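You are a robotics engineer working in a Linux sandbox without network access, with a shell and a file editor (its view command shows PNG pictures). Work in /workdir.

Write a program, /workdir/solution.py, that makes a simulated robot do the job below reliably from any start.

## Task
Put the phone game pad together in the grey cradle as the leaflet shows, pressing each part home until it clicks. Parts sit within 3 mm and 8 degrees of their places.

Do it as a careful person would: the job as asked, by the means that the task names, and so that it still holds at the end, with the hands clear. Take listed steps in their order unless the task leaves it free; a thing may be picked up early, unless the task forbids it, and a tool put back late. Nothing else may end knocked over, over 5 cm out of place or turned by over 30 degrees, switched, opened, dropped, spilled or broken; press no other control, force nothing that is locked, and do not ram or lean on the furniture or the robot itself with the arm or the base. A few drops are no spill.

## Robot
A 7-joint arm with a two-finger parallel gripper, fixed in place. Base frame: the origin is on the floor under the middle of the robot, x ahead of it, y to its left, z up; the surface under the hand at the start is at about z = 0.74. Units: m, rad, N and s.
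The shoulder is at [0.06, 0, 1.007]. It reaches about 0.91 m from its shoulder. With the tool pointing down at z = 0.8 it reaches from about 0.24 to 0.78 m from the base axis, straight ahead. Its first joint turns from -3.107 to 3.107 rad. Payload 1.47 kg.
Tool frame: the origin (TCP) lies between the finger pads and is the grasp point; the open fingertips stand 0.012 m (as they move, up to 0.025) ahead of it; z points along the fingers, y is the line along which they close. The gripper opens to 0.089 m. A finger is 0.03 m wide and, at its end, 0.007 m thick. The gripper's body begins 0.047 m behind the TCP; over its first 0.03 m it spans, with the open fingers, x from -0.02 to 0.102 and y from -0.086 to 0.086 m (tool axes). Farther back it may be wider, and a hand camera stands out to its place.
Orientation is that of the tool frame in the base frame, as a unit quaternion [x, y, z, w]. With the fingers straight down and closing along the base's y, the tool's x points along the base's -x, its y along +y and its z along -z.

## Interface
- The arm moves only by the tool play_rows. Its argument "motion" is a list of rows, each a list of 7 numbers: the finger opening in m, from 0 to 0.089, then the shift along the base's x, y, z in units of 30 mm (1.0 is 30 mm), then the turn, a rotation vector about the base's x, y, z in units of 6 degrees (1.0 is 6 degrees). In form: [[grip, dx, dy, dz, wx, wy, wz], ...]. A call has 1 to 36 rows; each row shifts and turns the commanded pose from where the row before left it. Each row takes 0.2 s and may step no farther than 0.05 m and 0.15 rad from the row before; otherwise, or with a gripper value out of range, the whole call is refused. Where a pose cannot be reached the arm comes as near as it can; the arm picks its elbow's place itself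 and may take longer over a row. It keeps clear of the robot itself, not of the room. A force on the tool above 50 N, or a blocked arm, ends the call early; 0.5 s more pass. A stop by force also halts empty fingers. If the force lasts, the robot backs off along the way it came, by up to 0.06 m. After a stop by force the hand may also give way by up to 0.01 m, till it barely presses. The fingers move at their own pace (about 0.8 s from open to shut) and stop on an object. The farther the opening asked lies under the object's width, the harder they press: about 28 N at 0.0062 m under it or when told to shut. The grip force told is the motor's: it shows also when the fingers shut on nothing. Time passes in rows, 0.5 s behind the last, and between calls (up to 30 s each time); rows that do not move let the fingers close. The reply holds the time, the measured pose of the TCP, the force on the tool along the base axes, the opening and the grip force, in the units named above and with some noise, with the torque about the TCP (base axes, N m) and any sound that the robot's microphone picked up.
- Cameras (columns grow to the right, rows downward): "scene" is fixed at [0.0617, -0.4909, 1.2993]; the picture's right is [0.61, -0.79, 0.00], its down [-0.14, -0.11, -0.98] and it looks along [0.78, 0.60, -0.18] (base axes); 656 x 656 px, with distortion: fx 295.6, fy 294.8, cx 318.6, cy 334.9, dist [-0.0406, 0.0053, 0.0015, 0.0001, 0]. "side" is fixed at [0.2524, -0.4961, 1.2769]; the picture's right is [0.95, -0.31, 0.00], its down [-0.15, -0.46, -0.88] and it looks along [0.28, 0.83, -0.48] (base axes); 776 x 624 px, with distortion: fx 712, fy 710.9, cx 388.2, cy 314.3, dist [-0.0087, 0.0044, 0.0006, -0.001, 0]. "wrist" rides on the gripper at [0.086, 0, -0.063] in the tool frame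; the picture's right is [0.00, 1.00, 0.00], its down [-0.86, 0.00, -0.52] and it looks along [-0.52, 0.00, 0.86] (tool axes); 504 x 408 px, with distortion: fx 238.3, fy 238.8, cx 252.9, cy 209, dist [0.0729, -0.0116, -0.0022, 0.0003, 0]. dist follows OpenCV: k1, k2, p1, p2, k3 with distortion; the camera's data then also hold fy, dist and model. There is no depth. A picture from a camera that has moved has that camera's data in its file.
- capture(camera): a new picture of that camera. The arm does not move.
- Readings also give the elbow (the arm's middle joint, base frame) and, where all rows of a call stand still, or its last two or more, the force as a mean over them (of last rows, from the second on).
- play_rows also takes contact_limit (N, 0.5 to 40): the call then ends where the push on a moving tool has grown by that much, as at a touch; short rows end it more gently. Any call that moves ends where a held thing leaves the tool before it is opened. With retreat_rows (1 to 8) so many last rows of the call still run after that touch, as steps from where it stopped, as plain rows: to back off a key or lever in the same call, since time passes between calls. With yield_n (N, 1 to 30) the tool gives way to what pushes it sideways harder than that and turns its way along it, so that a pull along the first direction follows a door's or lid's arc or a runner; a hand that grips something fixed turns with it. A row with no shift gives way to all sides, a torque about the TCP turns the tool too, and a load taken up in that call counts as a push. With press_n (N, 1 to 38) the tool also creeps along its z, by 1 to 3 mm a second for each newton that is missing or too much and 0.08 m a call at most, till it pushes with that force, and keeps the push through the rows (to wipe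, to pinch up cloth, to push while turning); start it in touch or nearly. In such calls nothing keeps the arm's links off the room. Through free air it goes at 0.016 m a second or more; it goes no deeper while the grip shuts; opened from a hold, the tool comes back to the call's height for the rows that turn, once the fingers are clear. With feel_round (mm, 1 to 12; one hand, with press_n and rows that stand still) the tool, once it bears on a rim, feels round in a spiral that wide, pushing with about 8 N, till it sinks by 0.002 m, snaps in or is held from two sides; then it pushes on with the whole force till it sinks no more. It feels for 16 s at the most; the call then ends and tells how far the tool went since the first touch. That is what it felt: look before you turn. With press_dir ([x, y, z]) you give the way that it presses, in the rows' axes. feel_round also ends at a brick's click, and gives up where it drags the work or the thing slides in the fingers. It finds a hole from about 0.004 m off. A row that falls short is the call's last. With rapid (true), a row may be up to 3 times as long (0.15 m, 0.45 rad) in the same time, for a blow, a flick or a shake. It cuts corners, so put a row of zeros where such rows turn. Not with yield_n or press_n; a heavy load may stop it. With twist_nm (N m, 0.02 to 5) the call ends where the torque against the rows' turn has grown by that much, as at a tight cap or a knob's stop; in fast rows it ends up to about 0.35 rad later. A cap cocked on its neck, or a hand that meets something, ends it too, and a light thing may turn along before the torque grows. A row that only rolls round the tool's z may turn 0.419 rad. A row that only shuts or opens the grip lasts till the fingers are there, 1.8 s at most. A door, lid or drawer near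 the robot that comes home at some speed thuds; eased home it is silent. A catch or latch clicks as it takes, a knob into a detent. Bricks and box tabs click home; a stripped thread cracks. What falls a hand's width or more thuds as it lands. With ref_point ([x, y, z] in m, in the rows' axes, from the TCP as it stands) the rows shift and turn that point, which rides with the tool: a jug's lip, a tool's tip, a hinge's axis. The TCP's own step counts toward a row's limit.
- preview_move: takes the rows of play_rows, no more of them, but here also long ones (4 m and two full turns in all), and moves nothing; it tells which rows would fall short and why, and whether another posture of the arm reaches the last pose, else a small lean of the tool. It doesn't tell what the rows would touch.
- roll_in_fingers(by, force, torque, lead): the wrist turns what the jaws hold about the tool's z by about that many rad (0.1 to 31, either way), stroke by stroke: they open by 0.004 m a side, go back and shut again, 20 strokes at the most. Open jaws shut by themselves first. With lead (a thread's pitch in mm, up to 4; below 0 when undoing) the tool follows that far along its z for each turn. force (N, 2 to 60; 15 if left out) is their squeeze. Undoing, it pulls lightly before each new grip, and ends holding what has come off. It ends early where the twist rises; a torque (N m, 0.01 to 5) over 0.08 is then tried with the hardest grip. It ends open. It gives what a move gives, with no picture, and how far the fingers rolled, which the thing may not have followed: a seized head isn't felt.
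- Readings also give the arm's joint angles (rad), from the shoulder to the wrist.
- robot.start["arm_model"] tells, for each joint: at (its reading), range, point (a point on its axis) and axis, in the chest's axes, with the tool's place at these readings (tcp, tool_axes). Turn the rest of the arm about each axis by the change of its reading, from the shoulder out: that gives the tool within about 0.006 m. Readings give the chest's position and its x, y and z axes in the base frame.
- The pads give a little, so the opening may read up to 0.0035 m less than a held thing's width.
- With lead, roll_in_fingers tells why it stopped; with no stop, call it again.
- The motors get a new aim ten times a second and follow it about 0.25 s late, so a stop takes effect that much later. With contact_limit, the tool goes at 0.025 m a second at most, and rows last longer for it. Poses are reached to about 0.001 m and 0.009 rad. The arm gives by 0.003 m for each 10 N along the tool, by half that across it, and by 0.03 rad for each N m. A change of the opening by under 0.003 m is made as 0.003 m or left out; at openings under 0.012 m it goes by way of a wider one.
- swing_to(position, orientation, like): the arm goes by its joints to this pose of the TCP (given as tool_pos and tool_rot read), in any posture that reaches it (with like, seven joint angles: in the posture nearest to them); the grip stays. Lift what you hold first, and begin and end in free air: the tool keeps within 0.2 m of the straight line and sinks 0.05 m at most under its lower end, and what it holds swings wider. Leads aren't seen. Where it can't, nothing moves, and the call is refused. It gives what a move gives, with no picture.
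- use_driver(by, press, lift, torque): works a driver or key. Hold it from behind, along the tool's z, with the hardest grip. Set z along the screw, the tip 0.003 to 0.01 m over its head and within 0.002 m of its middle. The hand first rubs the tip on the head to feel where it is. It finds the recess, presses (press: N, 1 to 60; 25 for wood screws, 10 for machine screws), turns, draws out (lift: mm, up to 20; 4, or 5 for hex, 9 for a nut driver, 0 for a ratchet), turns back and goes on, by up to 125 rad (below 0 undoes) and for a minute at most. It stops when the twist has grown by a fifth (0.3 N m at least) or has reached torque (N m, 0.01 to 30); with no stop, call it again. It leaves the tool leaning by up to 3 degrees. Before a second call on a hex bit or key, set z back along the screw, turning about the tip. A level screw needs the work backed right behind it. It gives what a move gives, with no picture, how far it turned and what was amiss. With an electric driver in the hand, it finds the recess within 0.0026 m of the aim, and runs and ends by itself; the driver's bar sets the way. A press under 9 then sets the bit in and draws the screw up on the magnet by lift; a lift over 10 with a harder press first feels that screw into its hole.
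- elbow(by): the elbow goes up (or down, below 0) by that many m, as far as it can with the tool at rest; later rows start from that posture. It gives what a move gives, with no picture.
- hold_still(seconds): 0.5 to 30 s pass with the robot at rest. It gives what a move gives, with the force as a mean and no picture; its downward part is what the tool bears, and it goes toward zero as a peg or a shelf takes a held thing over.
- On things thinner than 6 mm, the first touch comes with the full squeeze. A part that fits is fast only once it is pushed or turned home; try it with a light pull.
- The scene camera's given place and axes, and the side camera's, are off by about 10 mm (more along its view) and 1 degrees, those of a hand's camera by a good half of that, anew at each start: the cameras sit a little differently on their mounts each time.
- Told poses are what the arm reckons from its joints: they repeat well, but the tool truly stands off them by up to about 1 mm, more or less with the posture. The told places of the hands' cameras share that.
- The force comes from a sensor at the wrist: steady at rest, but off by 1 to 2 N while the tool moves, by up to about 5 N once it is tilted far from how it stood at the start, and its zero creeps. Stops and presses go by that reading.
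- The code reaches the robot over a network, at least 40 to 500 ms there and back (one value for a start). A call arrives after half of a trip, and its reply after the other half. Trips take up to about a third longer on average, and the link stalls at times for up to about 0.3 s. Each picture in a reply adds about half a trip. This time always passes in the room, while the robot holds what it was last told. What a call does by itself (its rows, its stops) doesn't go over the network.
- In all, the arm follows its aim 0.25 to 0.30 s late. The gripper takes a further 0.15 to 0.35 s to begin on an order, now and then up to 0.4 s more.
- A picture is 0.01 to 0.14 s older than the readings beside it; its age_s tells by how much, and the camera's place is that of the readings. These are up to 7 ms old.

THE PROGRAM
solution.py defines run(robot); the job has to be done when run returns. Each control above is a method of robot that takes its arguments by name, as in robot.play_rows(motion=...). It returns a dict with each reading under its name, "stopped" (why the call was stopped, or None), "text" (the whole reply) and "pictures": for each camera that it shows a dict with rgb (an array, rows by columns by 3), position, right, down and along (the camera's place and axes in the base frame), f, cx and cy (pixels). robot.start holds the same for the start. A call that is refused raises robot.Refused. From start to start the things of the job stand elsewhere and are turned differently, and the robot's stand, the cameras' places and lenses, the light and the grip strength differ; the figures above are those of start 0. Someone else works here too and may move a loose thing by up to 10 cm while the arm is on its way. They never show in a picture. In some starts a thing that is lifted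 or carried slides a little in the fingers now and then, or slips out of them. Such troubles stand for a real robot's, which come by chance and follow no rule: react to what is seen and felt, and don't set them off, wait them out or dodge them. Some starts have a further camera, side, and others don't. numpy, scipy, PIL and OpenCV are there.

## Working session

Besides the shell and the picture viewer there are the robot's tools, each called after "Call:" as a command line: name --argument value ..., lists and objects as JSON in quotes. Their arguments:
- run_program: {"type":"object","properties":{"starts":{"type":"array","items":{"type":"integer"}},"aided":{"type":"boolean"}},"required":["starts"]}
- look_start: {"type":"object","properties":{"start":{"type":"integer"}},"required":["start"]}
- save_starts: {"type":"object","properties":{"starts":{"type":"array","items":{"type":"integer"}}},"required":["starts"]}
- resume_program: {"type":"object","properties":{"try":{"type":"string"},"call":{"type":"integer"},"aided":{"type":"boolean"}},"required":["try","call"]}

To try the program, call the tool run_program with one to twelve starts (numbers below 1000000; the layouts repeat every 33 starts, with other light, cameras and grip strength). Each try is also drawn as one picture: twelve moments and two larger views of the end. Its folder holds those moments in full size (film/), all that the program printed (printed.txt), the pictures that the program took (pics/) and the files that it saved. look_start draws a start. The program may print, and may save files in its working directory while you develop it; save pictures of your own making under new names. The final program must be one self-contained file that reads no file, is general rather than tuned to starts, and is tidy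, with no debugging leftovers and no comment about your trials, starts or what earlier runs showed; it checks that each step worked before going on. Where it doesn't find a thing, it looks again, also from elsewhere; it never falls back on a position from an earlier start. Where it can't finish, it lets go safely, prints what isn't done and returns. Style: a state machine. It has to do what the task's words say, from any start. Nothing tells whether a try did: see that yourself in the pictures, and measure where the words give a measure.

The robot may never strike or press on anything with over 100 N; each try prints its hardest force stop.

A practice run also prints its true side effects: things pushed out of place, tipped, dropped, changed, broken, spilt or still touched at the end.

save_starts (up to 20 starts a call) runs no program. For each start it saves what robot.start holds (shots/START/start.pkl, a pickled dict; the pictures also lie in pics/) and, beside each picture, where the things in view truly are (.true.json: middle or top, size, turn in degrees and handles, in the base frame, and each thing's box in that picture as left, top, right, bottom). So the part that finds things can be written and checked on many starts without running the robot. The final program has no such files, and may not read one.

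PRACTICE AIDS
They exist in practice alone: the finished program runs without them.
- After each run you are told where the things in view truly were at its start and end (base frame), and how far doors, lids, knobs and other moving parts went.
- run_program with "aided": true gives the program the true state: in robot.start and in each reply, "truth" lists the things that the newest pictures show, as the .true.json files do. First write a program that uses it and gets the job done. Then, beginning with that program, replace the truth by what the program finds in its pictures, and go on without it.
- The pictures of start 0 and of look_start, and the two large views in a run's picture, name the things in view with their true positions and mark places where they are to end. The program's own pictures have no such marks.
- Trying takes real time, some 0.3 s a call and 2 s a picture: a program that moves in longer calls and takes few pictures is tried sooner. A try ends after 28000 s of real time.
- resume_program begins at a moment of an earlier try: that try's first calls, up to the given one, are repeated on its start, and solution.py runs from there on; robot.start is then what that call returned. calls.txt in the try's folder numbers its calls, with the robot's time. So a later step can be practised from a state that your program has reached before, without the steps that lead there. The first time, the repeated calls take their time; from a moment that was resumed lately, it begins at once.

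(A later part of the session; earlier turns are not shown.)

```bash
cd /workdir && cat src/d_search.py
```

```text
# ---------------------------------------------------------------- finding parts by their paints

# The looks of each paint relative to the cradle's grey: warmth, greenness and log brightness,
# and their spreads along the hue, across the hue and in brightness
PAINTS = {
    "mat": [(-0.42, 0.0, -0.4, 0.1, 0.03, 0.3)],
    "wood": [(0.48, 0.08, 0.35, 0.085, 0.03, 0.33), (0.72, 0.12, -0.2, 0.14, 0.035, 0.35)],
    "black": [(0.02, 0.0, -0.9, 0.11, 0.04, 0.45), (0.25, 0.04, -1.3, 0.15, 0.05, 0.45),
              (0.0, 0.0, -0.15, 0.08, 0.03, 0.25)],
    "white": [(0.09, 0.01, 0.6, 0.09, 0.025, 0.3)],
    "blue": [(-1.1, -0.06, -0.3, 0.22, 0.05, 0.35)],
    "green": [(-0.23, 0.48, -0.2, 0.18, 0.1, 0.4)],
    "teal": [(-0.8, 0.5, -0.5, 0.3, 0.13, 0.6)],
    "purple": [(-0.2, -0.55, -0.4, 0.2, 0.12, 0.7)],
    "red": [(1.35, -0.5, -0.5, 0.38, 0.12, 0.6), (0.65, -0.2, 0.3, 0.2, 0.07, 0.3)],
    "orange": [(1.55, 0.08, -0.3, 0.35, 0.09, 0.6), (0.85, 0.0, 0.5, 0.2, 0.05, 0.25)],
    "yellow": [(1.3, 0.42, 0.2, 0.3, 0.07, 0.4), (0.6, 0.18, 0.75, 0.15, 0.04, 0.3)],
}
# Surfaces that look like any of several paints; pale ones may also take on the tint of the bench
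BLENDS = {"pale": ("white",), "grey": ("black", "white"), "any": tuple(PAINTS)}

Thing = namedtuple("Thing", "kind pose")
Match = namedtuple("Match", "pose amount share")


def middle(thing):
    return apply(thing.pose, thing.kind.solid.centre)


def solids(things):
    return [(thing.kind.solid, thing.pose) for thing in things]


def cradle_grey(views, pad):
    plate = apply(pad, grid(np.linspace(-0.07, 0.07, 15), np.linspace(-0.025, 0.025, 6), 0.012))
    return np.nanmedian([sample(view.rgb, view.project(plate), (np.nan,) * 3) for view in views], (0, 1, 2))


def tones_of(rgb, grey):
    red, green, blue = np.log(rgb / grey + 0.12).astype(np.float32).transpose(2, 0, 1)
    return np.array([red - blue, green - (red + blue) / 2, (red + green + blue) / 3])


def log_likelihood(offsets, spreads):
    squares = sum((offset / spread) ** 2 for offset, spread in zip(offsets, spreads))
    return -4.5 * np.log1p(squares / 6) - float(np.log(np.prod(spreads)))


def paint_likelihood(tones, look):
    cos, sin = unit(np.array(look[:2] if np.hypot(*look[:2]) > 0.2 else [1, 0.17])).tolist()
    warmth, greenness, light = (tone - value for tone, value in zip(tones, look))
    return log_likelihood((cos * warmth + sin * greenness, cos * greenness - sin * warmth, light), look[3:])


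class Evidence:
    """Where a view speaks for (1) or against (-1) each paint, beyond what known things explain."""

    def __init__(self, view, grey, known=()):
        self.view = view
        tones = tones_of(cv2.GaussianBlur(view.rgb, None, 0.6), grey)
        odds = {paint: np.max([paint_likelihood(tones, look) for look in looks], 0)
                for paint, looks in PAINTS.items()}
        around = tones_of(cv2.medianBlur(view.rgb.astype(np.uint8), 61), grey)
        gloss = log_likelihood(tones - around, (0.06, 0.025, 0.15)) - 99 * (np.abs(around[0] - 0.33) > 0.15)
        bench = np.max([odds.pop("mat"), odds.pop("wood"), gloss], 0).astype(np.float32)
        likeliest = np.max(list(odds.values()), 0)
        self.bench = np.tanh((bench - likeliest) / 3)
        self.images = {paint: np.tanh(np.minimum(odds[paint] - bench, 1.2 * (odds[paint] - likeliest) + 5) / 3)
                       for paint in odds}
        self.images["pale"] = np.maximum(self.images["white"], -0.5 * (1 - self.bench))
        self.images["grey"] = np.maximum(self.images["white"], self.images["black"])
        self.images["any"] = np.zeros_like(bench)
        self.open = np.ones_like(bench)
        for solid, T in view.covers + solids(known):
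            self.explain(solid, T)

    def explain(self, solid, T):
        """Takes the pixels of a known thing out: they count only for paints that it has not."""
        mask = np.zeros(self.bench.shape, np.uint8)
        for block in solid.blocks:
            if not block.cut:
                outline = cv2.convexHull(self.view.project(apply(T, block.vertices)).round().astype(np.int32))
                cv2.fillConvexPoly(mask, outline, 1)
                cv2.polylines(mask, [outline], True, 1, 3)
        mask = mask > 0
        own = {"black"}.union(*[BLENDS.get(block.paint, [block.paint]) for block in solid.blocks])
        self.open[mask] = 0
        for paint, image in self.images.items():
            image[mask] = 0 if own & set(BLENDS.get(paint, [paint])) else np.maximum(image[mask], 0)

    def weigh(self, solid, T, offsets, fineness):
        """The area of a solid's image, and for each offset the evidence in it less that round it."""
        eye = apply(inverse(T), self.view.eye)
        sight = solid.centre - eye
        spans = solid.hull - solid.centre
        spans -= np.outer(spans @ unit(sight), unit(sight))
        across = np.linalg.svd(spans, full_matrices=False)[2][:2]
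        low = (spans @ across.T).min(0) * 1.1 - 3 * MM
        size = (spans @ across.T).max(0) * 1.1 + 3 * MM - low
        cell = np.sqrt(np.prod(size)) / fineness
        fan = grid(*[start + np.arange(cell / 2, length, cell) for start, length in zip(low, size)])
        rays = unit(sight + fan[..., :2].reshape(-1, 2) @ across)
        depth, block = solid.cast(eye, rays)
        inside = block >= 0
        points = apply(T, eye + rays * np.where(inside, depth, np.linalg.norm(sight))[:, None])
        pixels = self.view.project(points)
        flow = (self.view.project(points + MM * np.eye(3)[:, None]) - pixels) / MM
        pixels = pixels + np.tensordot(offsets, flow, 1)
        total = -np.maximum(0, sample(self.images[solid.paints[0]], pixels[:, ~inside])).sum(1)
        for paint in set(solid.paints[block[inside]]):
            image = self.images[paint]
            if len(set(solid.paints[:-1])) > 1:
                image = cv2.addWeighted(image, 0.5, cv2.dilate(image, None), 0.5, 0)
            total += sample(image, pixels[:, solid.paints[block] == paint]).sum(1)
        return inside.sum() * cell ** 2, total * cell ** 2


def best_match(solid, poses, evidences, offsets=np.zeros((1, 3)), fineness=18):
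    """The pose and offset with the most evidence; `share` is its part of what there could be."""
    best = None
    for T in poses:
        areas, amounts = zip(*[evidence.weigh(solid, T, offsets, fineness) for evidence in evidences])
        amount = np.mean(amounts, 0)
        if best is None or amount.max() > best.amount:
            best = Match(shift(*offsets[amount.argmax()]) @ T, amount.max(), amount.max() / np.mean(areas))
    return best


def square(span, count, heights=(0,)):
    steps = np.linspace(-span, span, count)
    return np.vstack([grid(steps, steps, z).reshape(-1, 3) for z in heights])


def yaw_step(kind):
    return (10 if kind.solid.radius > 0.02 else 20) * DEG


def search(kind, rest, place, evidences, span):
    """The best way for a part to lie in one resting pose within a span of a place."""
    solid, floor, step = kind.solid, kind.floors.mean(), yaw_step(kind)
    count = 2 * int(span / max(1.5 * MM, solid.radius / 20)) + 3
    found = best_match(solid, [kind.resting(rest, place + floor * UP, yaw) for yaw in kind.yaws(rest, step)],
                       evidences, square(span, count)).pose
    return best_match(solid, [about_middle(solid, found, turn(z=k * step / 3)) for k in range(-2, 3)],
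                      evidences, square(4 * span / count, 9, kind.floors - floor), fineness=26)


def spots(kind, evidences, pad, area, count):
    """The places on the bench where the kind's paints stand out most, and how exact they are."""
    solid, cell = kind.solid, 2 * MM
    narrow, long = np.sort(np.abs(apply(kind.rests[0], solid.high - solid.low)[:2]))
    ground = apply(pad, grid(*[np.arange(low, high, cell) for low, high in area], kind.floors.mean() + 8 * MM))
    pixels = [evidence.view.project(ground) for evidence in evidences]
    weights = [(0.25 / np.linalg.norm(ground - evidence.view.eye, axis=2)) ** 4 for evidence in evidences]
    seen = np.maximum(0.7, sum(w * sample(e.open, p) for e, p, w in zip(evidences, pixels, weights)))
    flanks = [np.round(long / cell * np.array([np.cos(a), np.sin(a)])).astype(int) for a in np.arange(12) * 15 * DEG]
    heat = 0
    for paint in set(solid.paints[:-1]):
        total = sum(w * sample(e.images[paint].clip(0), p) for e, p, w in zip(evidences, pixels, weights))
        level = cv2.GaussianBlur(total / seen, None, (narrow + long) / cell / 7)
        line = np.max([np.minimum(np.roll(level, way, (0, 1)), np.roll(level, -way, (0, 1))) for way in flanks], 0)
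        heat += np.maximum(0, level - line) ** 0.7
    places = []
    for _ in range(count):
        row, column = np.unravel_index(heat.argmax(), heat.shape)
        places.append(np.r_[ground[row, column, :2], pad[2, 3]])
        cv2.circle(heat, (int(column), int(row)), int(long * 0.7 / cell), -1, -1)
    return places, 0.3 * long - 0.1 * narrow + 2 * MM


def clearest(evidences, point, count):
    """The views that show a point best."""
    def badness(evidence):
        view = evidence.view
        hidden = not view.shows(view.project(point), 20) or view.hides(point[None])[0]
        return np.linalg.norm(point - view.eye) + hidden
    ranked = sorted(evidences, key=badness)[:count]
    return ranked[:1] + [evidence for evidence in ranked[1:] if badness(evidence) < 1]


def find(kind, evidences, pad, area, doubts=()):
    """The likeliest pose of a part in an area of the bench; at `doubts` it was sought in vain."""
    places, span = spots(kind, evidences, pad, area, (3 if kind.solid.radius > 0.025 else 6) + len(doubts))
    rated = []
    for rest, prior in zip(kind.rests, (1, 0.4, 0.3, 0.3)):
        for place in places:
            match = search(kind, rest, place, clearest(evidences, place, 3), span)
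            centre = apply(match.pose, kind.solid.centre)
            trust = 0.4 ** sum(np.linalg.norm((centre - doubt)[:2]) < kind.solid.radius + 5 * MM for doubt in doubts)
            trust *= all(low < value < high for value, (low, high) in zip(apply(inverse(pad), centre), area))
            rated.append((prior * trust * match.amount * abs(match.share), trust, match))
        _, trust, best = max(rated, key=lambda entry: entry[0])
        if trust * best.share > 0.3:
            break
    return best


LEAFLET_STAND = shift(y=0.232) @ turn(x=61 * DEG)


def find_leaflet(evidences, pad):
    """The leaflet leans behind the mat, where the bench does not show."""
    xs = np.arange(-0.36, 0.36, 2 * MM)
    stand = pad @ LEAFLET_STAND
    strip = apply(stand, grid(xs, np.arange(0.01, 0.05, 2 * MM)))
    pixels = [evidence.view.project(strip) for evidence in evidences]
    covered = sum(sample(-evidence.bench, p) for evidence, p in zip(evidences, pixels))
    seen = sum(evidence.view.shows(p) for evidence, p in zip(evidences, pixels))
    x = xs[np.convolve((covered / np.maximum(seen, 1)).mean(0), np.ones(215), "same").argmax()]
    return Thing(LEAFLET, stand @ shift(x))


CARD = 4 * MM  # a part may lie with one edge on a card this thick


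def likely_poses(kind, rest, place, evidences, covers):
    """A few ways for a part to lie near a place in one resting pose, by its paints and its edges."""
    solid, floor, step = kind.solid, kind.floors.mean(), yaw_step(kind)
    offsets = square(4 * MM + solid.radius / 5, 11, kind.floors - floor)
    matches = [best_match(solid, [kind.resting(rest, place + floor * UP, yaw)], evidences, offsets)
               for yaw in kind.yaws(rest, step)]
    across = spread(min(9 * MM, 2 * MM + solid.radius / 4), 0.9 * MM)
    yaws = spread(0.6 * step * (len(matches) > 1), 0.9 * MM / solid.radius)
    found = []
    for match in sorted(matches, key=lambda match: -match.amount)[:1 + round(0.3 / solid.radius)]:
        heights = kind.floors + place[2] - apply(match.pose, solid.hull)[:, 2].min()
        steps = combinations(across, across, heights, 0, 0, yaws)
        for T, share in scan(solid, match.pose, [evidence.view for evidence in evidences], steps, covers, 2):
            found.append(Fit(T, 1.5 * share + best_match(solid, [T], evidences, fineness=30).share))
    return [entry.pose for entry in sorted(found, key=lambda entry: -entry.support)[:3]]


def refine(kind, place, evidences, covers):
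    """The pose of a part that lies near a place, from close views, and how well it explains them."""
    solid, views = kind.solid, [evidence.view for evidence in evidences]

    def rated(T, tilt, handicap):
        found = fit(solid, T, views, [2 * MM] * 3 + [tilt, tilt, 0.05 if kind.turns or tilt_of(T) > 1 else LOCKED],
                    covers=covers)
        share = best_match(solid, [found.pose], evidences, fineness=60).share
        return Fit(found.pose, found.support + share - handicap)

    flat = []
    for rest, handicap in zip(kind.rests, (0, 0.08, 0.12, 0.12)):
        found = [rated(T, LOCKED, handicap) for T in likely_poses(kind, rest, place, evidences, covers)]
        flat.append(max(found, key=lambda f: f.support))
    best = max(flat, key=lambda f: f.support)
    slope = CARD / np.linalg.norm(solid.hull[:, :2], axis=1).max() / 2
    starts = [(flat[0].pose, 0.1)] + [(best.pose, 0.2)] * (best is not flat[0])
    for (start, handicap), way in itertools.product(starts, np.arange(6) * 60 * DEG):
        found = rated(about_middle(solid, start, turn(*1.3 * slope * np.array([np.cos(way), np.sin(way)]))),
                      slope, handicap)
        if found.support > best.support and np.linalg.norm(rotation_between(start, found.pose)[:2]) > 0.75 * slope:
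            best = found
    return best


def level_sigma(kind, T, spread):
    """The freedom of a part that can only slide and turn on what it lies on."""
    return [spread, spread, LOCKED, LOCKED, LOCKED, 0.03 if kind.turns or tilt_of(T) > 1 else LOCKED]


def settle(kind, T, views, bench, covers):
    """Fits a part anew at the height of the floor that it seems to lie on."""
    heights = apply(T, kind.solid.hull)[:, 2] - bench
    drop = min(kind.floors - heights.min(), key=abs)
    if abs(drop) > 1.5 * MM:
        return T
    return fit(kind.solid, shift(z=drop) @ T, views, level_sigma(kind, T, MM), reaches=(2, 1.5), covers=covers).pose


def examine(kind, guess, views, covers):
    """The pose of a part that lies on the assembly near a guess, by its edges alone."""
    solid = kind.solid
    far, near, tilts = spread(7 * MM, 0.9 * MM), spread(MM, MM), spread(min(0.25, 5 * MM / solid.radius), 1.3 * MM / solid.radius)
    sigma = [2 * MM] * 3 + [0.05, 0.05, 0.05 if kind.turns else LOCKED]
    found = []
    for T, _ in scan(solid, guess, views, combinations(far, far, far, 0, 0, 0), covers, 3):
        T = scan(solid, T, views, combinations(near, near, near, tilts, tilts, tilts if kind.turns else 0), covers)[0].pose
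        found.append(fit(solid, T, views, sigma, covers=covers))
    return max(found + [fit(solid, guess, views, sigma, covers=covers)], key=lambda entry: entry.support)


def find_gripped(kind, expected, view, askew, covers):
    """The pose of a part that the jaws have just shut on, which may have shoved and turned it."""
    solid = kind.solid
    if askew:
        near, yaws = spread(4 * MM, MM), np.linspace(0.1, -1.1, 45) * askew
        expected = scan(solid, expected, [view], combinations(near, near, 0, 0, 0, yaws), covers)[0].pose
    return fit(solid, expected, [view], level_sigma(kind, expected, MM), covers=covers)


def find_carried(kind, expected, view):
    """The pose of a part in the jaws, which may have slid down or swung round between them."""
    solid, closing = kind.solid, view.tool[:3, 1]
    still = fit(solid, expected, [view], level_sigma(kind, expected, 0.5 * MM))
    frame = pose(apply(expected, solid.centre), np.c_[np.cross(closing, UP), closing, UP])
    steps = combinations(spread(2 * MM, MM), 0, np.arange(-14, 7, 0.7) * MM, 0, spread(0.3, MM / solid.radius), 0)
    steps = steps[np.abs(steps[:, 0]) <= MM + np.abs(steps[:, 4]) * solid.radius]
    guess = scan(solid, expected, [view], (steps.reshape(-1, 3) @ frame[:3, :3].T).reshape(-1, 6))[0].pose
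    frame[:3, 3] = apply(guess, solid.centre)
    slid = fit(solid, guess, [view], [0.3 * MM, 0.3 * MM, 2 * MM, LOCKED, 0.02, 0.01], frame)
    shoved = np.linalg.norm(apply(still.pose, solid.centre) - apply(expected, solid.centre)) > 1.3 * MM
    return slid if slid.support > still.support * (0.9 if shoved else 1.35) else still


def find_holder(cell, evidences):
    """The clip holder, if it shows on either side of the cell, whose card it shares."""
    guesses = [cell.pose @ turn(z=way) @ shift(x * MM, -0.0685, -0.008) for way in (0, np.pi) for x in (5, 9, 13)]
    found = max((fit(HOLDER.solid, T, [evidence.view for evidence in clearest(evidences, T[:3, 3], 2)],
                     level_sigma(HOLDER, T, 3 * MM), reaches=(4, 3, 2)) for T in guesses),
                key=lambda found: found.support)
    return [Thing(HOLDER, found.pose)] if found.support > 0.6 else []
```

```bash
cd /workdir && cat src/e_arm.py src/f_bench.py
```

```text
# ---------------------------------------------------------------- the arm

POINTING_DOWN = turn(y=np.pi)
CAMERA_IN_TOOL = shift(0.0863, 0, -0.0637) @ turn(y=-0.5433) @ turn(z=np.pi / 2)


def hand_down(yaw, lean=0.0):
    """The tool pointing down with its camera looking along `yaw`, leaning that way by `lean`."""
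    return turn(z=yaw) @ turn(y=-lean) @ POINTING_DOWN


class Setback(Exception):
    """Something did not go as planned."""


class Kinematics:
    """The arm's model, for many postures at a time."""

    def __init__(self, start):
        model = start["arm_model"]
        chest = pose(start["chest position"], np.array(start["chest axes"]).T)
        self.rest, self.limits = np.array(model["at"]), np.array(model["range"])
        self.points = apply(chest, model["point"])
        self.axes = unit(np.array(model["axis"]) @ chest[:3, :3].T)
        self.crosses = [np.cross(np.eye(3), axis) for axis in self.axes]
        axes = Rotation.from_matrix(np.array(model["tool_axes"]).T).as_matrix()
        self.tool = chest @ pose(model["tcp"], axes)
        self.shoulder = self.points[1]

    def forward(self, joints):
        """Tool poses, and a point and the direction of each joint's axis."""
        T = np.tile(np.eye(4), (len(joints), 1, 1))
        points, axes = [], []
        for angle, point, axis, K in zip((joints - self.rest).T, self.points, self.axes, self.crosses):
            points.append(T[:, :3, :3] @ point + T[:, :3, 3])
            axes.append(T[:, :3, :3] @ axis)
            link = np.tile(np.eye(4), (len(joints), 1, 1))
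            link[:, :3, :3] += np.sin(angle)[:, None, None] * K + (1 - np.cos(angle))[:, None, None] * (K @ K)
            link[:, :3, 3] = point - link[:, :3, :3] @ point
            T = T @ link
        return T @ self.tool, np.stack(points, 1), np.stack(axes, 1)

    def postures(self, targets):
        """Elbow-up joint angles for each tool pose and how awkward they are, inf if they fall short."""
        wrists = np.array([[0, 1.2, 0], [0, -0.5, 0], [1.4, 0.6, -1.4], [-1.4, 0.6, 1.4]])
        count = len(targets)
        targets = np.repeat(np.array(targets), len(wrists), 0)
        flanges = targets[:, :3, 3] - 0.25 * targets[:, :3, 2] - self.shoulder
        joints = np.c_[np.tile([0, 0.5, 0, 1.8], (len(targets), 1)), np.tile(wrists, (count, 1))]
        joints[:, 0] = np.arctan2(flanges[:, 1], flanges[:, 0])
        joints[:, 6] += np.pi + joints[:, 0] - np.arctan2(-targets[:, 0, 1], targets[:, 1, 1])
        lowest, highest = self.limits[:6, 0] + 0.08, self.limits[:6, 1] - 0.08
        lowest[3:], highest[4] = (0.65, -1.8, -0.8), 1.8
        for _ in range(40):
            tools, points, axes = self.forward(joints)
            turns = Rotation.from_matrix(targets[:, :3, :3] @ tools[:, :3, :3].transpose(0, 2, 1))
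            error = np.c_[targets[:, :3, 3] - tools[:, :3, 3], 0.3 * turns.as_rotvec()]
            Jt = np.concatenate([np.cross(axes, tools[:, None, :3, 3] - points), 0.3 * axes], 2)
            J = Jt.transpose(0, 2, 1)
            upright = -0.3 * joints[..., None] * (np.arange(7) == 2)[:, None]
            gain = np.linalg.solve(J @ Jt + 2e-5 * np.eye(6), error[..., None] - J @ upright)
            change = (upright + Jt @ gain)[..., 0]
            joints += change * 0.3 / np.maximum(np.abs(change).max(1, keepdims=True), 0.3)
            joints[:, :6] = np.clip(joints[:, :6], lowest, highest)
        joints[:, 6] = wrap(joints[:, 6])
        reached = (np.linalg.norm(error, axis=1) < 0.5 * MM) & (np.abs(joints[:, 2]) < 0.8) \
            & (np.abs(joints[:, 6]) < self.limits[6, 1] - 0.12) & (points[:, 5, 2] > BENCH_HEIGHT + 0.1)
        twist, elbow, roll, wrist = np.abs(joints[:, 2:6]).T
        strains = 2 * twist + 0.2 * roll + 4 * np.maximum(0, elbow - 2.55) + np.maximum(0, 0.4 - wrist)
        strains[~reached] = np.inf
        best = strains.reshape(count, -1).argmin(1) + len(wrists) * np.arange(count)
        return joints[best], strains[best]

    def strains(self, targets):
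        """How awkward the poses are, inf if not reached with some to spare; like ones are solved once."""
        targets = np.array(targets).reshape(-1, 4, 4)
        targets[:, :3, 3] += 0.008 * unit(targets[:, :3, 3] - self.shoulder)
        near = np.linalg.norm(targets[:, :3, 3] - 0.27 * targets[:, :3, 2] - self.shoulder, axis=1) < 0.8
        strains = np.full(len(targets), np.inf)
        if near.any():
            _, first, alike = np.unique(np.round(targets[near, :3].reshape(-1, 12) * 100), axis=0,
                                        return_index=True, return_inverse=True)
            strains[near] = self.postures(targets[near][first])[1][alike.ravel()]
        return strains


class Arm:
    """The robot's controls in terms of poses.

    `tool` is the measured pose. Rows count from the commanded one, which is not told: `aim` is
    its estimate, a running mean over the last `landings` in free air.
    """

    def __init__(self, robot):
        self.robot = robot
        self.reading = robot.start
        self.kinematics = Kinematics(robot.start)
        self.aim, self.landings = self.tool, 1
        self.grip = WIDEST
        self.mount = np.eye(4)
        self.sounds = []

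    @property
    def tool(self):
        return pose(self.reading["tool_pos"], Rotation.from_quat(self.reading["tool_rot"]).as_matrix())

    @property
    def joints(self):
        return np.array(self.reading["joint angles"])

    @property
    def opening(self):
        return self.reading["opening"]

    def note(self, reading):
        self.reading = self.listen(reading)
        return reading["stopped"]

    def listen(self, reply):
        self.sounds += [reply["heard"]] if reply.get("heard") else []
        return reply

    def row(self, offset=np.zeros(3), rotation=np.zeros(3)):
        return [float(v) for v in (self.grip, *offset / 0.03, *rotation / (6 * DEG))]

    def move(self, *targets, stride=0.045, rest=0, **options):
        """Goes through the poses in straight lines and tells why it was stopped, if it was."""
        rows = []
        for target in targets:
            offset, rotation = target[:3, 3] - self.aim[:3, 3], rotation_between(self.aim, target)
            count = int(max(np.linalg.norm(offset) / stride, np.linalg.norm(rotation) / 0.145)) + 1
            rows += [self.row(offset / count, rotation / count)] * count
            self.aim = target
        stopped = self.note(self.robot.play_rows(motion=rows + [self.row()] * rest, **options))
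        self.land(stopped or distance(self.aim, self.tool) > 1.8 * MM)
        return stopped

    def land(self, astray):
        """Draws the aim toward the measured pose, all the way if the motion did not end as told."""
        self.landings = 1 if astray else min(self.landings + 1, 5)
        error = np.r_[self.tool[:3, 3] - self.aim[:3, 3], rotation_between(self.aim, self.tool)] / self.landings
        self.aim = pose(self.aim[:3, 3] + error[:3], (turn(*error[3:]) @ self.aim)[:3, :3])

    def go(self, *targets, **options):
        """A move that nothing is expected to stop."""
        if self.move(*targets, **options):
            raise Setback(self.reading["stopped"])

    def is_at(self, target, slack=1):
        return distance(self.tool, target) < 3 * MM * slack \
            and np.linalg.norm(rotation_between(self.tool, target)) < 0.03 * slack

    def raise_elbow(self):
        """Brings the elbow back up, from where it has drifted to the side."""
        if abs(self.joints[2]) > 0.6:
            self.note(self.robot.elbow(by=0.3))
            self.land(astray=True)

    def press(self, force, rows=5, **options):
        self.note(self.robot.play_rows(motion=[self.row()] * rows, press_n=force,
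                                       press_dir=[0, 0, -1], **options))
        self.land(astray=True)

    def ease(self):
        """Takes the load off after a press, so that the hand does not spring when it comes free."""
        self.press(1, rows=7, yield_n=1)

        self.grip = float(np.clip(opening, 0, WIDEST))
        self.note(self.robot.play_rows(motion=[self.row()]))

    def look(self):
        """A picture of the hand camera, placed by the tool's reading and the calibrated mount."""
        view = View(self.listen(self.robot.capture(camera="wrist"))["pictures"]["wrist"])
        view.tool = pose(self.tool[:3, 3], view.pose[:3, :3] @ CAMERA_IN_TOOL[:3, :3].T)
        view.pose = view.tool @ CAMERA_IN_TOOL @ self.mount
        view.covers = [(fingers(self.opening), view.tool)]
        return view


# ---------------------------------------------------------------- room to move

CLUTTER = 0.026  # no loose thing on the bench is taller than this


def lattice(xs, ys, zs):
    return combinations(xs, ys, zs) * MM


def hand_outline(opening):
    """Points on the outside of the hand in the tool frame: on the fingertips, and farther back."""
    tip, half = fingertip(opening) / MM, opening / 2 / MM
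    faces = [side * (half + depth) for side in (-1, 1) for depth in (0.3, 3.5, 7)]
    ribs = [side * (half + depth) for side in (-1, 1) for depth in (10, 13.5)]
    tips = np.vstack([lattice(np.linspace(-15, 15, 13), faces, [tip]),
                      lattice((-15, 15), faces, tip - np.arange(3, 38, 3)),
                      lattice(np.linspace(-11, 11, 9), ribs, [tip - 9]),
                      lattice((-11, 11), ribs, tip - np.arange(12, 38, 4))])
    body = np.vstack([lattice((-12, 0, 12), np.linspace(-half - 14, half + 14, 9), [tip - 40]),
                      lattice((-8, 8), (-half - 25, half + 25), [tip - 55]),
                      lattice((-8, 8), (-half - 38, half + 38), (tip - 70, tip - 90)),
                      lattice((-18, 0, 18), np.linspace(-48, 48, 7), [-47]),
                      lattice((-32, 32), (-45, -15, 15, 45), (-80, -115, -150)),
                      lattice((-42, 0, 42), (-42, 0, 42), (-170, -210, -250)),
                      lattice((-60,), (-14, 14), (-80, -120)),
                      lattice((80, 95, 112), (-12, 12), (-55, -75, -92)),
                      lattice((50, 65), (0,), (-90,))])
    return tips, body


def under_fingers(tool, opening):
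    """Bumps that end at the lowest edges of the two fingertips."""
    edge = np.clip(-tool[2, 0], -0.1, 0.1) * 0.15
    places = apply(tool, [(edge, side * (opening / 2 + 6 * MM), fingertip(opening)) for side in (-1, 1)])
    return [Thing(BUMP, shift(*place) @ turn(z=yaw_of(tool))) for place in places]


class Relief:
    """The heights of everything on the bench, on a grid of 1 mm in the pad frame; `floor` is the least."""

    CORNER = np.array([-0.5, -0.45])
    SHAPE = (950, 1100)

    def __init__(self, pad, things, floor=0.0):
        self.to_pad, self.floor = inverse(pad), floor
        self.hub = apply(pad, (0, -0.05, 0))[:2]
        x, y = (start + MM * np.arange(count) for start, count in zip(self.CORNER, self.SHAPE[::-1]))
        heights = np.zeros(self.SHAPE, np.float32)
        heights[np.ix_(y > -0.06, x > 0.405)] = CLUTTER
        heights[:, x < -0.455] = heights[y > 0.44] = heights[np.ix_(y > 0.24, x > 0.43)] = 1.0
        for solid, T in solids(things):
            self.stamp(heights, solid, self.to_pad @ T)
        self.near = cv2.dilate(heights, np.ones((3, 3), np.uint8))
        self.wide = cv2.dilate(heights, np.ones((19, 19), np.uint8))

    def stamp(self, heights, solid, T):
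        cells = self.cells(apply(T, solid.hull))
        low, high = cells.min(0), cells.max(0) + 1
        ground = grid(*[self.CORNER[k] + MM * np.arange(low[k], high[k]) for k in (0, 1)])
        own = np.zeros(ground.shape[:2], np.float32)
        for block in solid.blocks:
            points, normals = apply(T, block.vertices), block.normals @ T[:3, :3].T
            outline = cv2.convexHull(self.cells(points) - low)
            inside = cv2.fillConvexPoly(np.zeros(own.shape, np.uint8), outline, 1) > 0
            if not block.cut:
                up = normals[:, 2] > 0.3
                tops = (block.offsets[up] + (T[:3, 3] - ground[inside]) @ normals[up].T) / normals[up, 2]
                own[inside] = np.maximum(own[inside], np.minimum(tops.min(1), points[:, 2].max()))
            elif tilt_of(T) < 3 * DEG:
                own[inside] = points[:, 2].min()
        patch = heights[low[1]:high[1], low[0]:high[0]]
        np.maximum(patch, own, out=patch)

    def cells(self, points):
        cells = np.round((points[..., :2] - self.CORNER) / MM).astype(np.int32)
        return np.clip(cells, 0, np.array(self.SHAPE[::-1], np.int32) - 1)

    def gap(self, poses, points, wide=False):
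        """For each pose: how high the lowest of the points that ride on it is over what is below."""
        poses = self.to_pad @ np.asarray(poses)
        placed = points @ poses[:, :3, :3].transpose(0, 2, 1) + poses[:, None, :3, 3]
        cells = self.cells(placed)
        heights = (self.wide if wide else self.near)[cells[..., 1], cells[..., 0]]
        return (placed[..., 2] - np.maximum(heights, self.floor)).min(1, initial=np.inf)

    def sight_gap(self, point, sights, radius):
        """For each line of sight to a thing of that radius: how high it passes over the others."""
        rays = apply(self.to_pad, point - sights[:, None] * np.arange(radius + 3 * MM, 0.13, 2 * MM)[:, None])
        cells = self.cells(rays)
        return (rays[..., 2] - self.near[cells[..., 1], cells[..., 0]]).min(1)

    def hand_gap(self, tools, opening):
        tips, body = hand_outline(opening)
        return np.minimum(self.gap(tools, tips), self.gap(tools, body, wide=True) - 3 * MM)


class Pilot:
    """Takes the hand from place to place over the relief."""

    def __init__(self, arm):
        self.arm = arm
        self.kinematics = arm.kinematics

    def travel(self, target, relief, load):
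        """Goes to a pose, no higher than needed; `load` are points of a held part in the tool frame."""
        arm = self.arm
        goal = self.kinematics.postures([target])[0][0]
        for _ in range(4):
            arm.raise_elbow()
            way = self.route(target, goal, relief, load)
            if all(self.follow(leg) for leg in np.array_split(way, 1 + len(way) // 14)):
                if arm.landings == 1 or not arm.is_at(target):
                    arm.go(target, rest=1)
                if arm.is_at(target):
                    return
        raise Setback("the arm fell short")

    def follow(self, leg):
        self.arm.go(*leg, rest=1)
        self.arm.raise_elbow()
        return self.arm.is_at(leg[-1], slack=8)

    def route(self, target, goal, relief, load):
        """Poses on a way that turns as the joints would, lifted clear of the relief.

        Where something tall is in the way, the hand turns nearer to the middle of the bench.
        """
        arm, fine = self.arm, 4
        start, ends = arm.aim, np.array([arm.joints, goal])
        probe = self.kinematics.forward(np.linspace(*ends, 30))[0]
        pace = max(np.linalg.norm(rotation_between(*pair)) for pair in zip(probe, probe[1:])) * 29
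        count = fine * (int(max(distance(start, target) / 0.04, pace / 0.13)) + 1) + 1
        turns = self.kinematics.forward(np.linspace(*ends, count))[0]
        turns[0], turns[-1] = start, target
        turns[:, :3, 3] = np.linspace(start[:3, 3], target[:3, 3], count)
        radii = np.linalg.norm(turns[:, :2, 3], axis=1, keepdims=True)
        turns[1:-1, :2, 3] *= np.maximum(1, min(0.36, radii[0, 0], radii[-1, 0]) / radii[1:-1])
        for steps in np.array([0, 2, 4, 6]) * fine:
            way = np.pad(turns, ((steps, steps), (0, 0), (0, 0)), mode="edge")
            inward = 0.03 / fine * np.r_[np.arange(steps), np.full(count, steps), np.arange(steps)[::-1]]
            homeward = relief.hub - way[:, :2, 3]
            way[:, :2, 3] += unit(homeward) * np.minimum(inward, np.linalg.norm(homeward, axis=1))[:, None]
            gaps = [relief.hand_gap(way, opening) for opening in (arm.opening, max(arm.grip, arm.opening))]
            lift = np.maximum(0, 0.011 - np.min(gaps + [relief.gap(way, load, wide=True)], 0))
            if lift.max() < 0.1:
                break
        needed = np.where(lift > 0, way[:, 2, 3] + np.minimum(lift, 0.1), 0)
        way[:, 2, 3] = np.maximum(way[:, 2, 3], maximum_filter1d(needed, 3 * fine + 1))
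        return way[::fine]

    def viewpoint(self, point, reach, slant, relief, radius=0.1, unlike=(), facing=None, aside=22.5 * DEG):
        """A reachable tool pose that shows a thing of that radius from about that far and that slant.

        The line of sight differs from those in `unlike`; `facing` is a yaw to prefer, and `aside`
        an angle between the line of sight and the fingers.
        """
        tools, sights, costs = [], [], []
        for yaw, lean, off_axis, stretch in itertools.product(
                np.arange(0, 360, 15) * DEG, np.arange(-30, 61, 15) * DEG, (15 * DEG, 30 * DEG), (1, 1.25, 1.6)):
            tool = hand_down(yaw, lean)
            sight = tool[:3, :3] @ (-np.sin(off_axis), 0, np.cos(off_axis))
            tool[:3, 3] = point - sight * reach * stretch - tool[:3, :3] @ CAMERA_IN_TOOL[:3, 3]
            likeness = sum(max(0, 45 * DEG - np.arccos(np.clip(sight @ other, -1, 1))) for other in unlike)
            turned = np.linalg.norm(rotation_between(self.arm.aim, tool)) if facing is None \
                else 4 * abs(wrap(yaw - facing))
            tools.append(tool)
            sights.append(sight)
            costs.append(abs(np.arccos(-sight[2]) - slant) + 2 * likeness + 0.15 * turned
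                         + 0.3 * abs(lean) + stretch + abs(off_axis - aside))
        blocked = np.clip(1 - relief.sight_gap(point, np.array(sights), radius) / (6 * MM), 0, 3)
        tools = np.array(tools)[np.argsort(costs + 0.6 * blocked)]
        tools = tools[relief.hand_gap(tools, WIDEST) > 0.015]
        for first in range(0, len(tools), 40):
            strains = self.kinematics.postures(tools[first:first + 40])[1]
            if strains.min() < np.inf:
                return tools[first + np.argmin(strains + 0.015 * np.arange(len(strains)))]
        raise Setback("the camera cannot get there")
```

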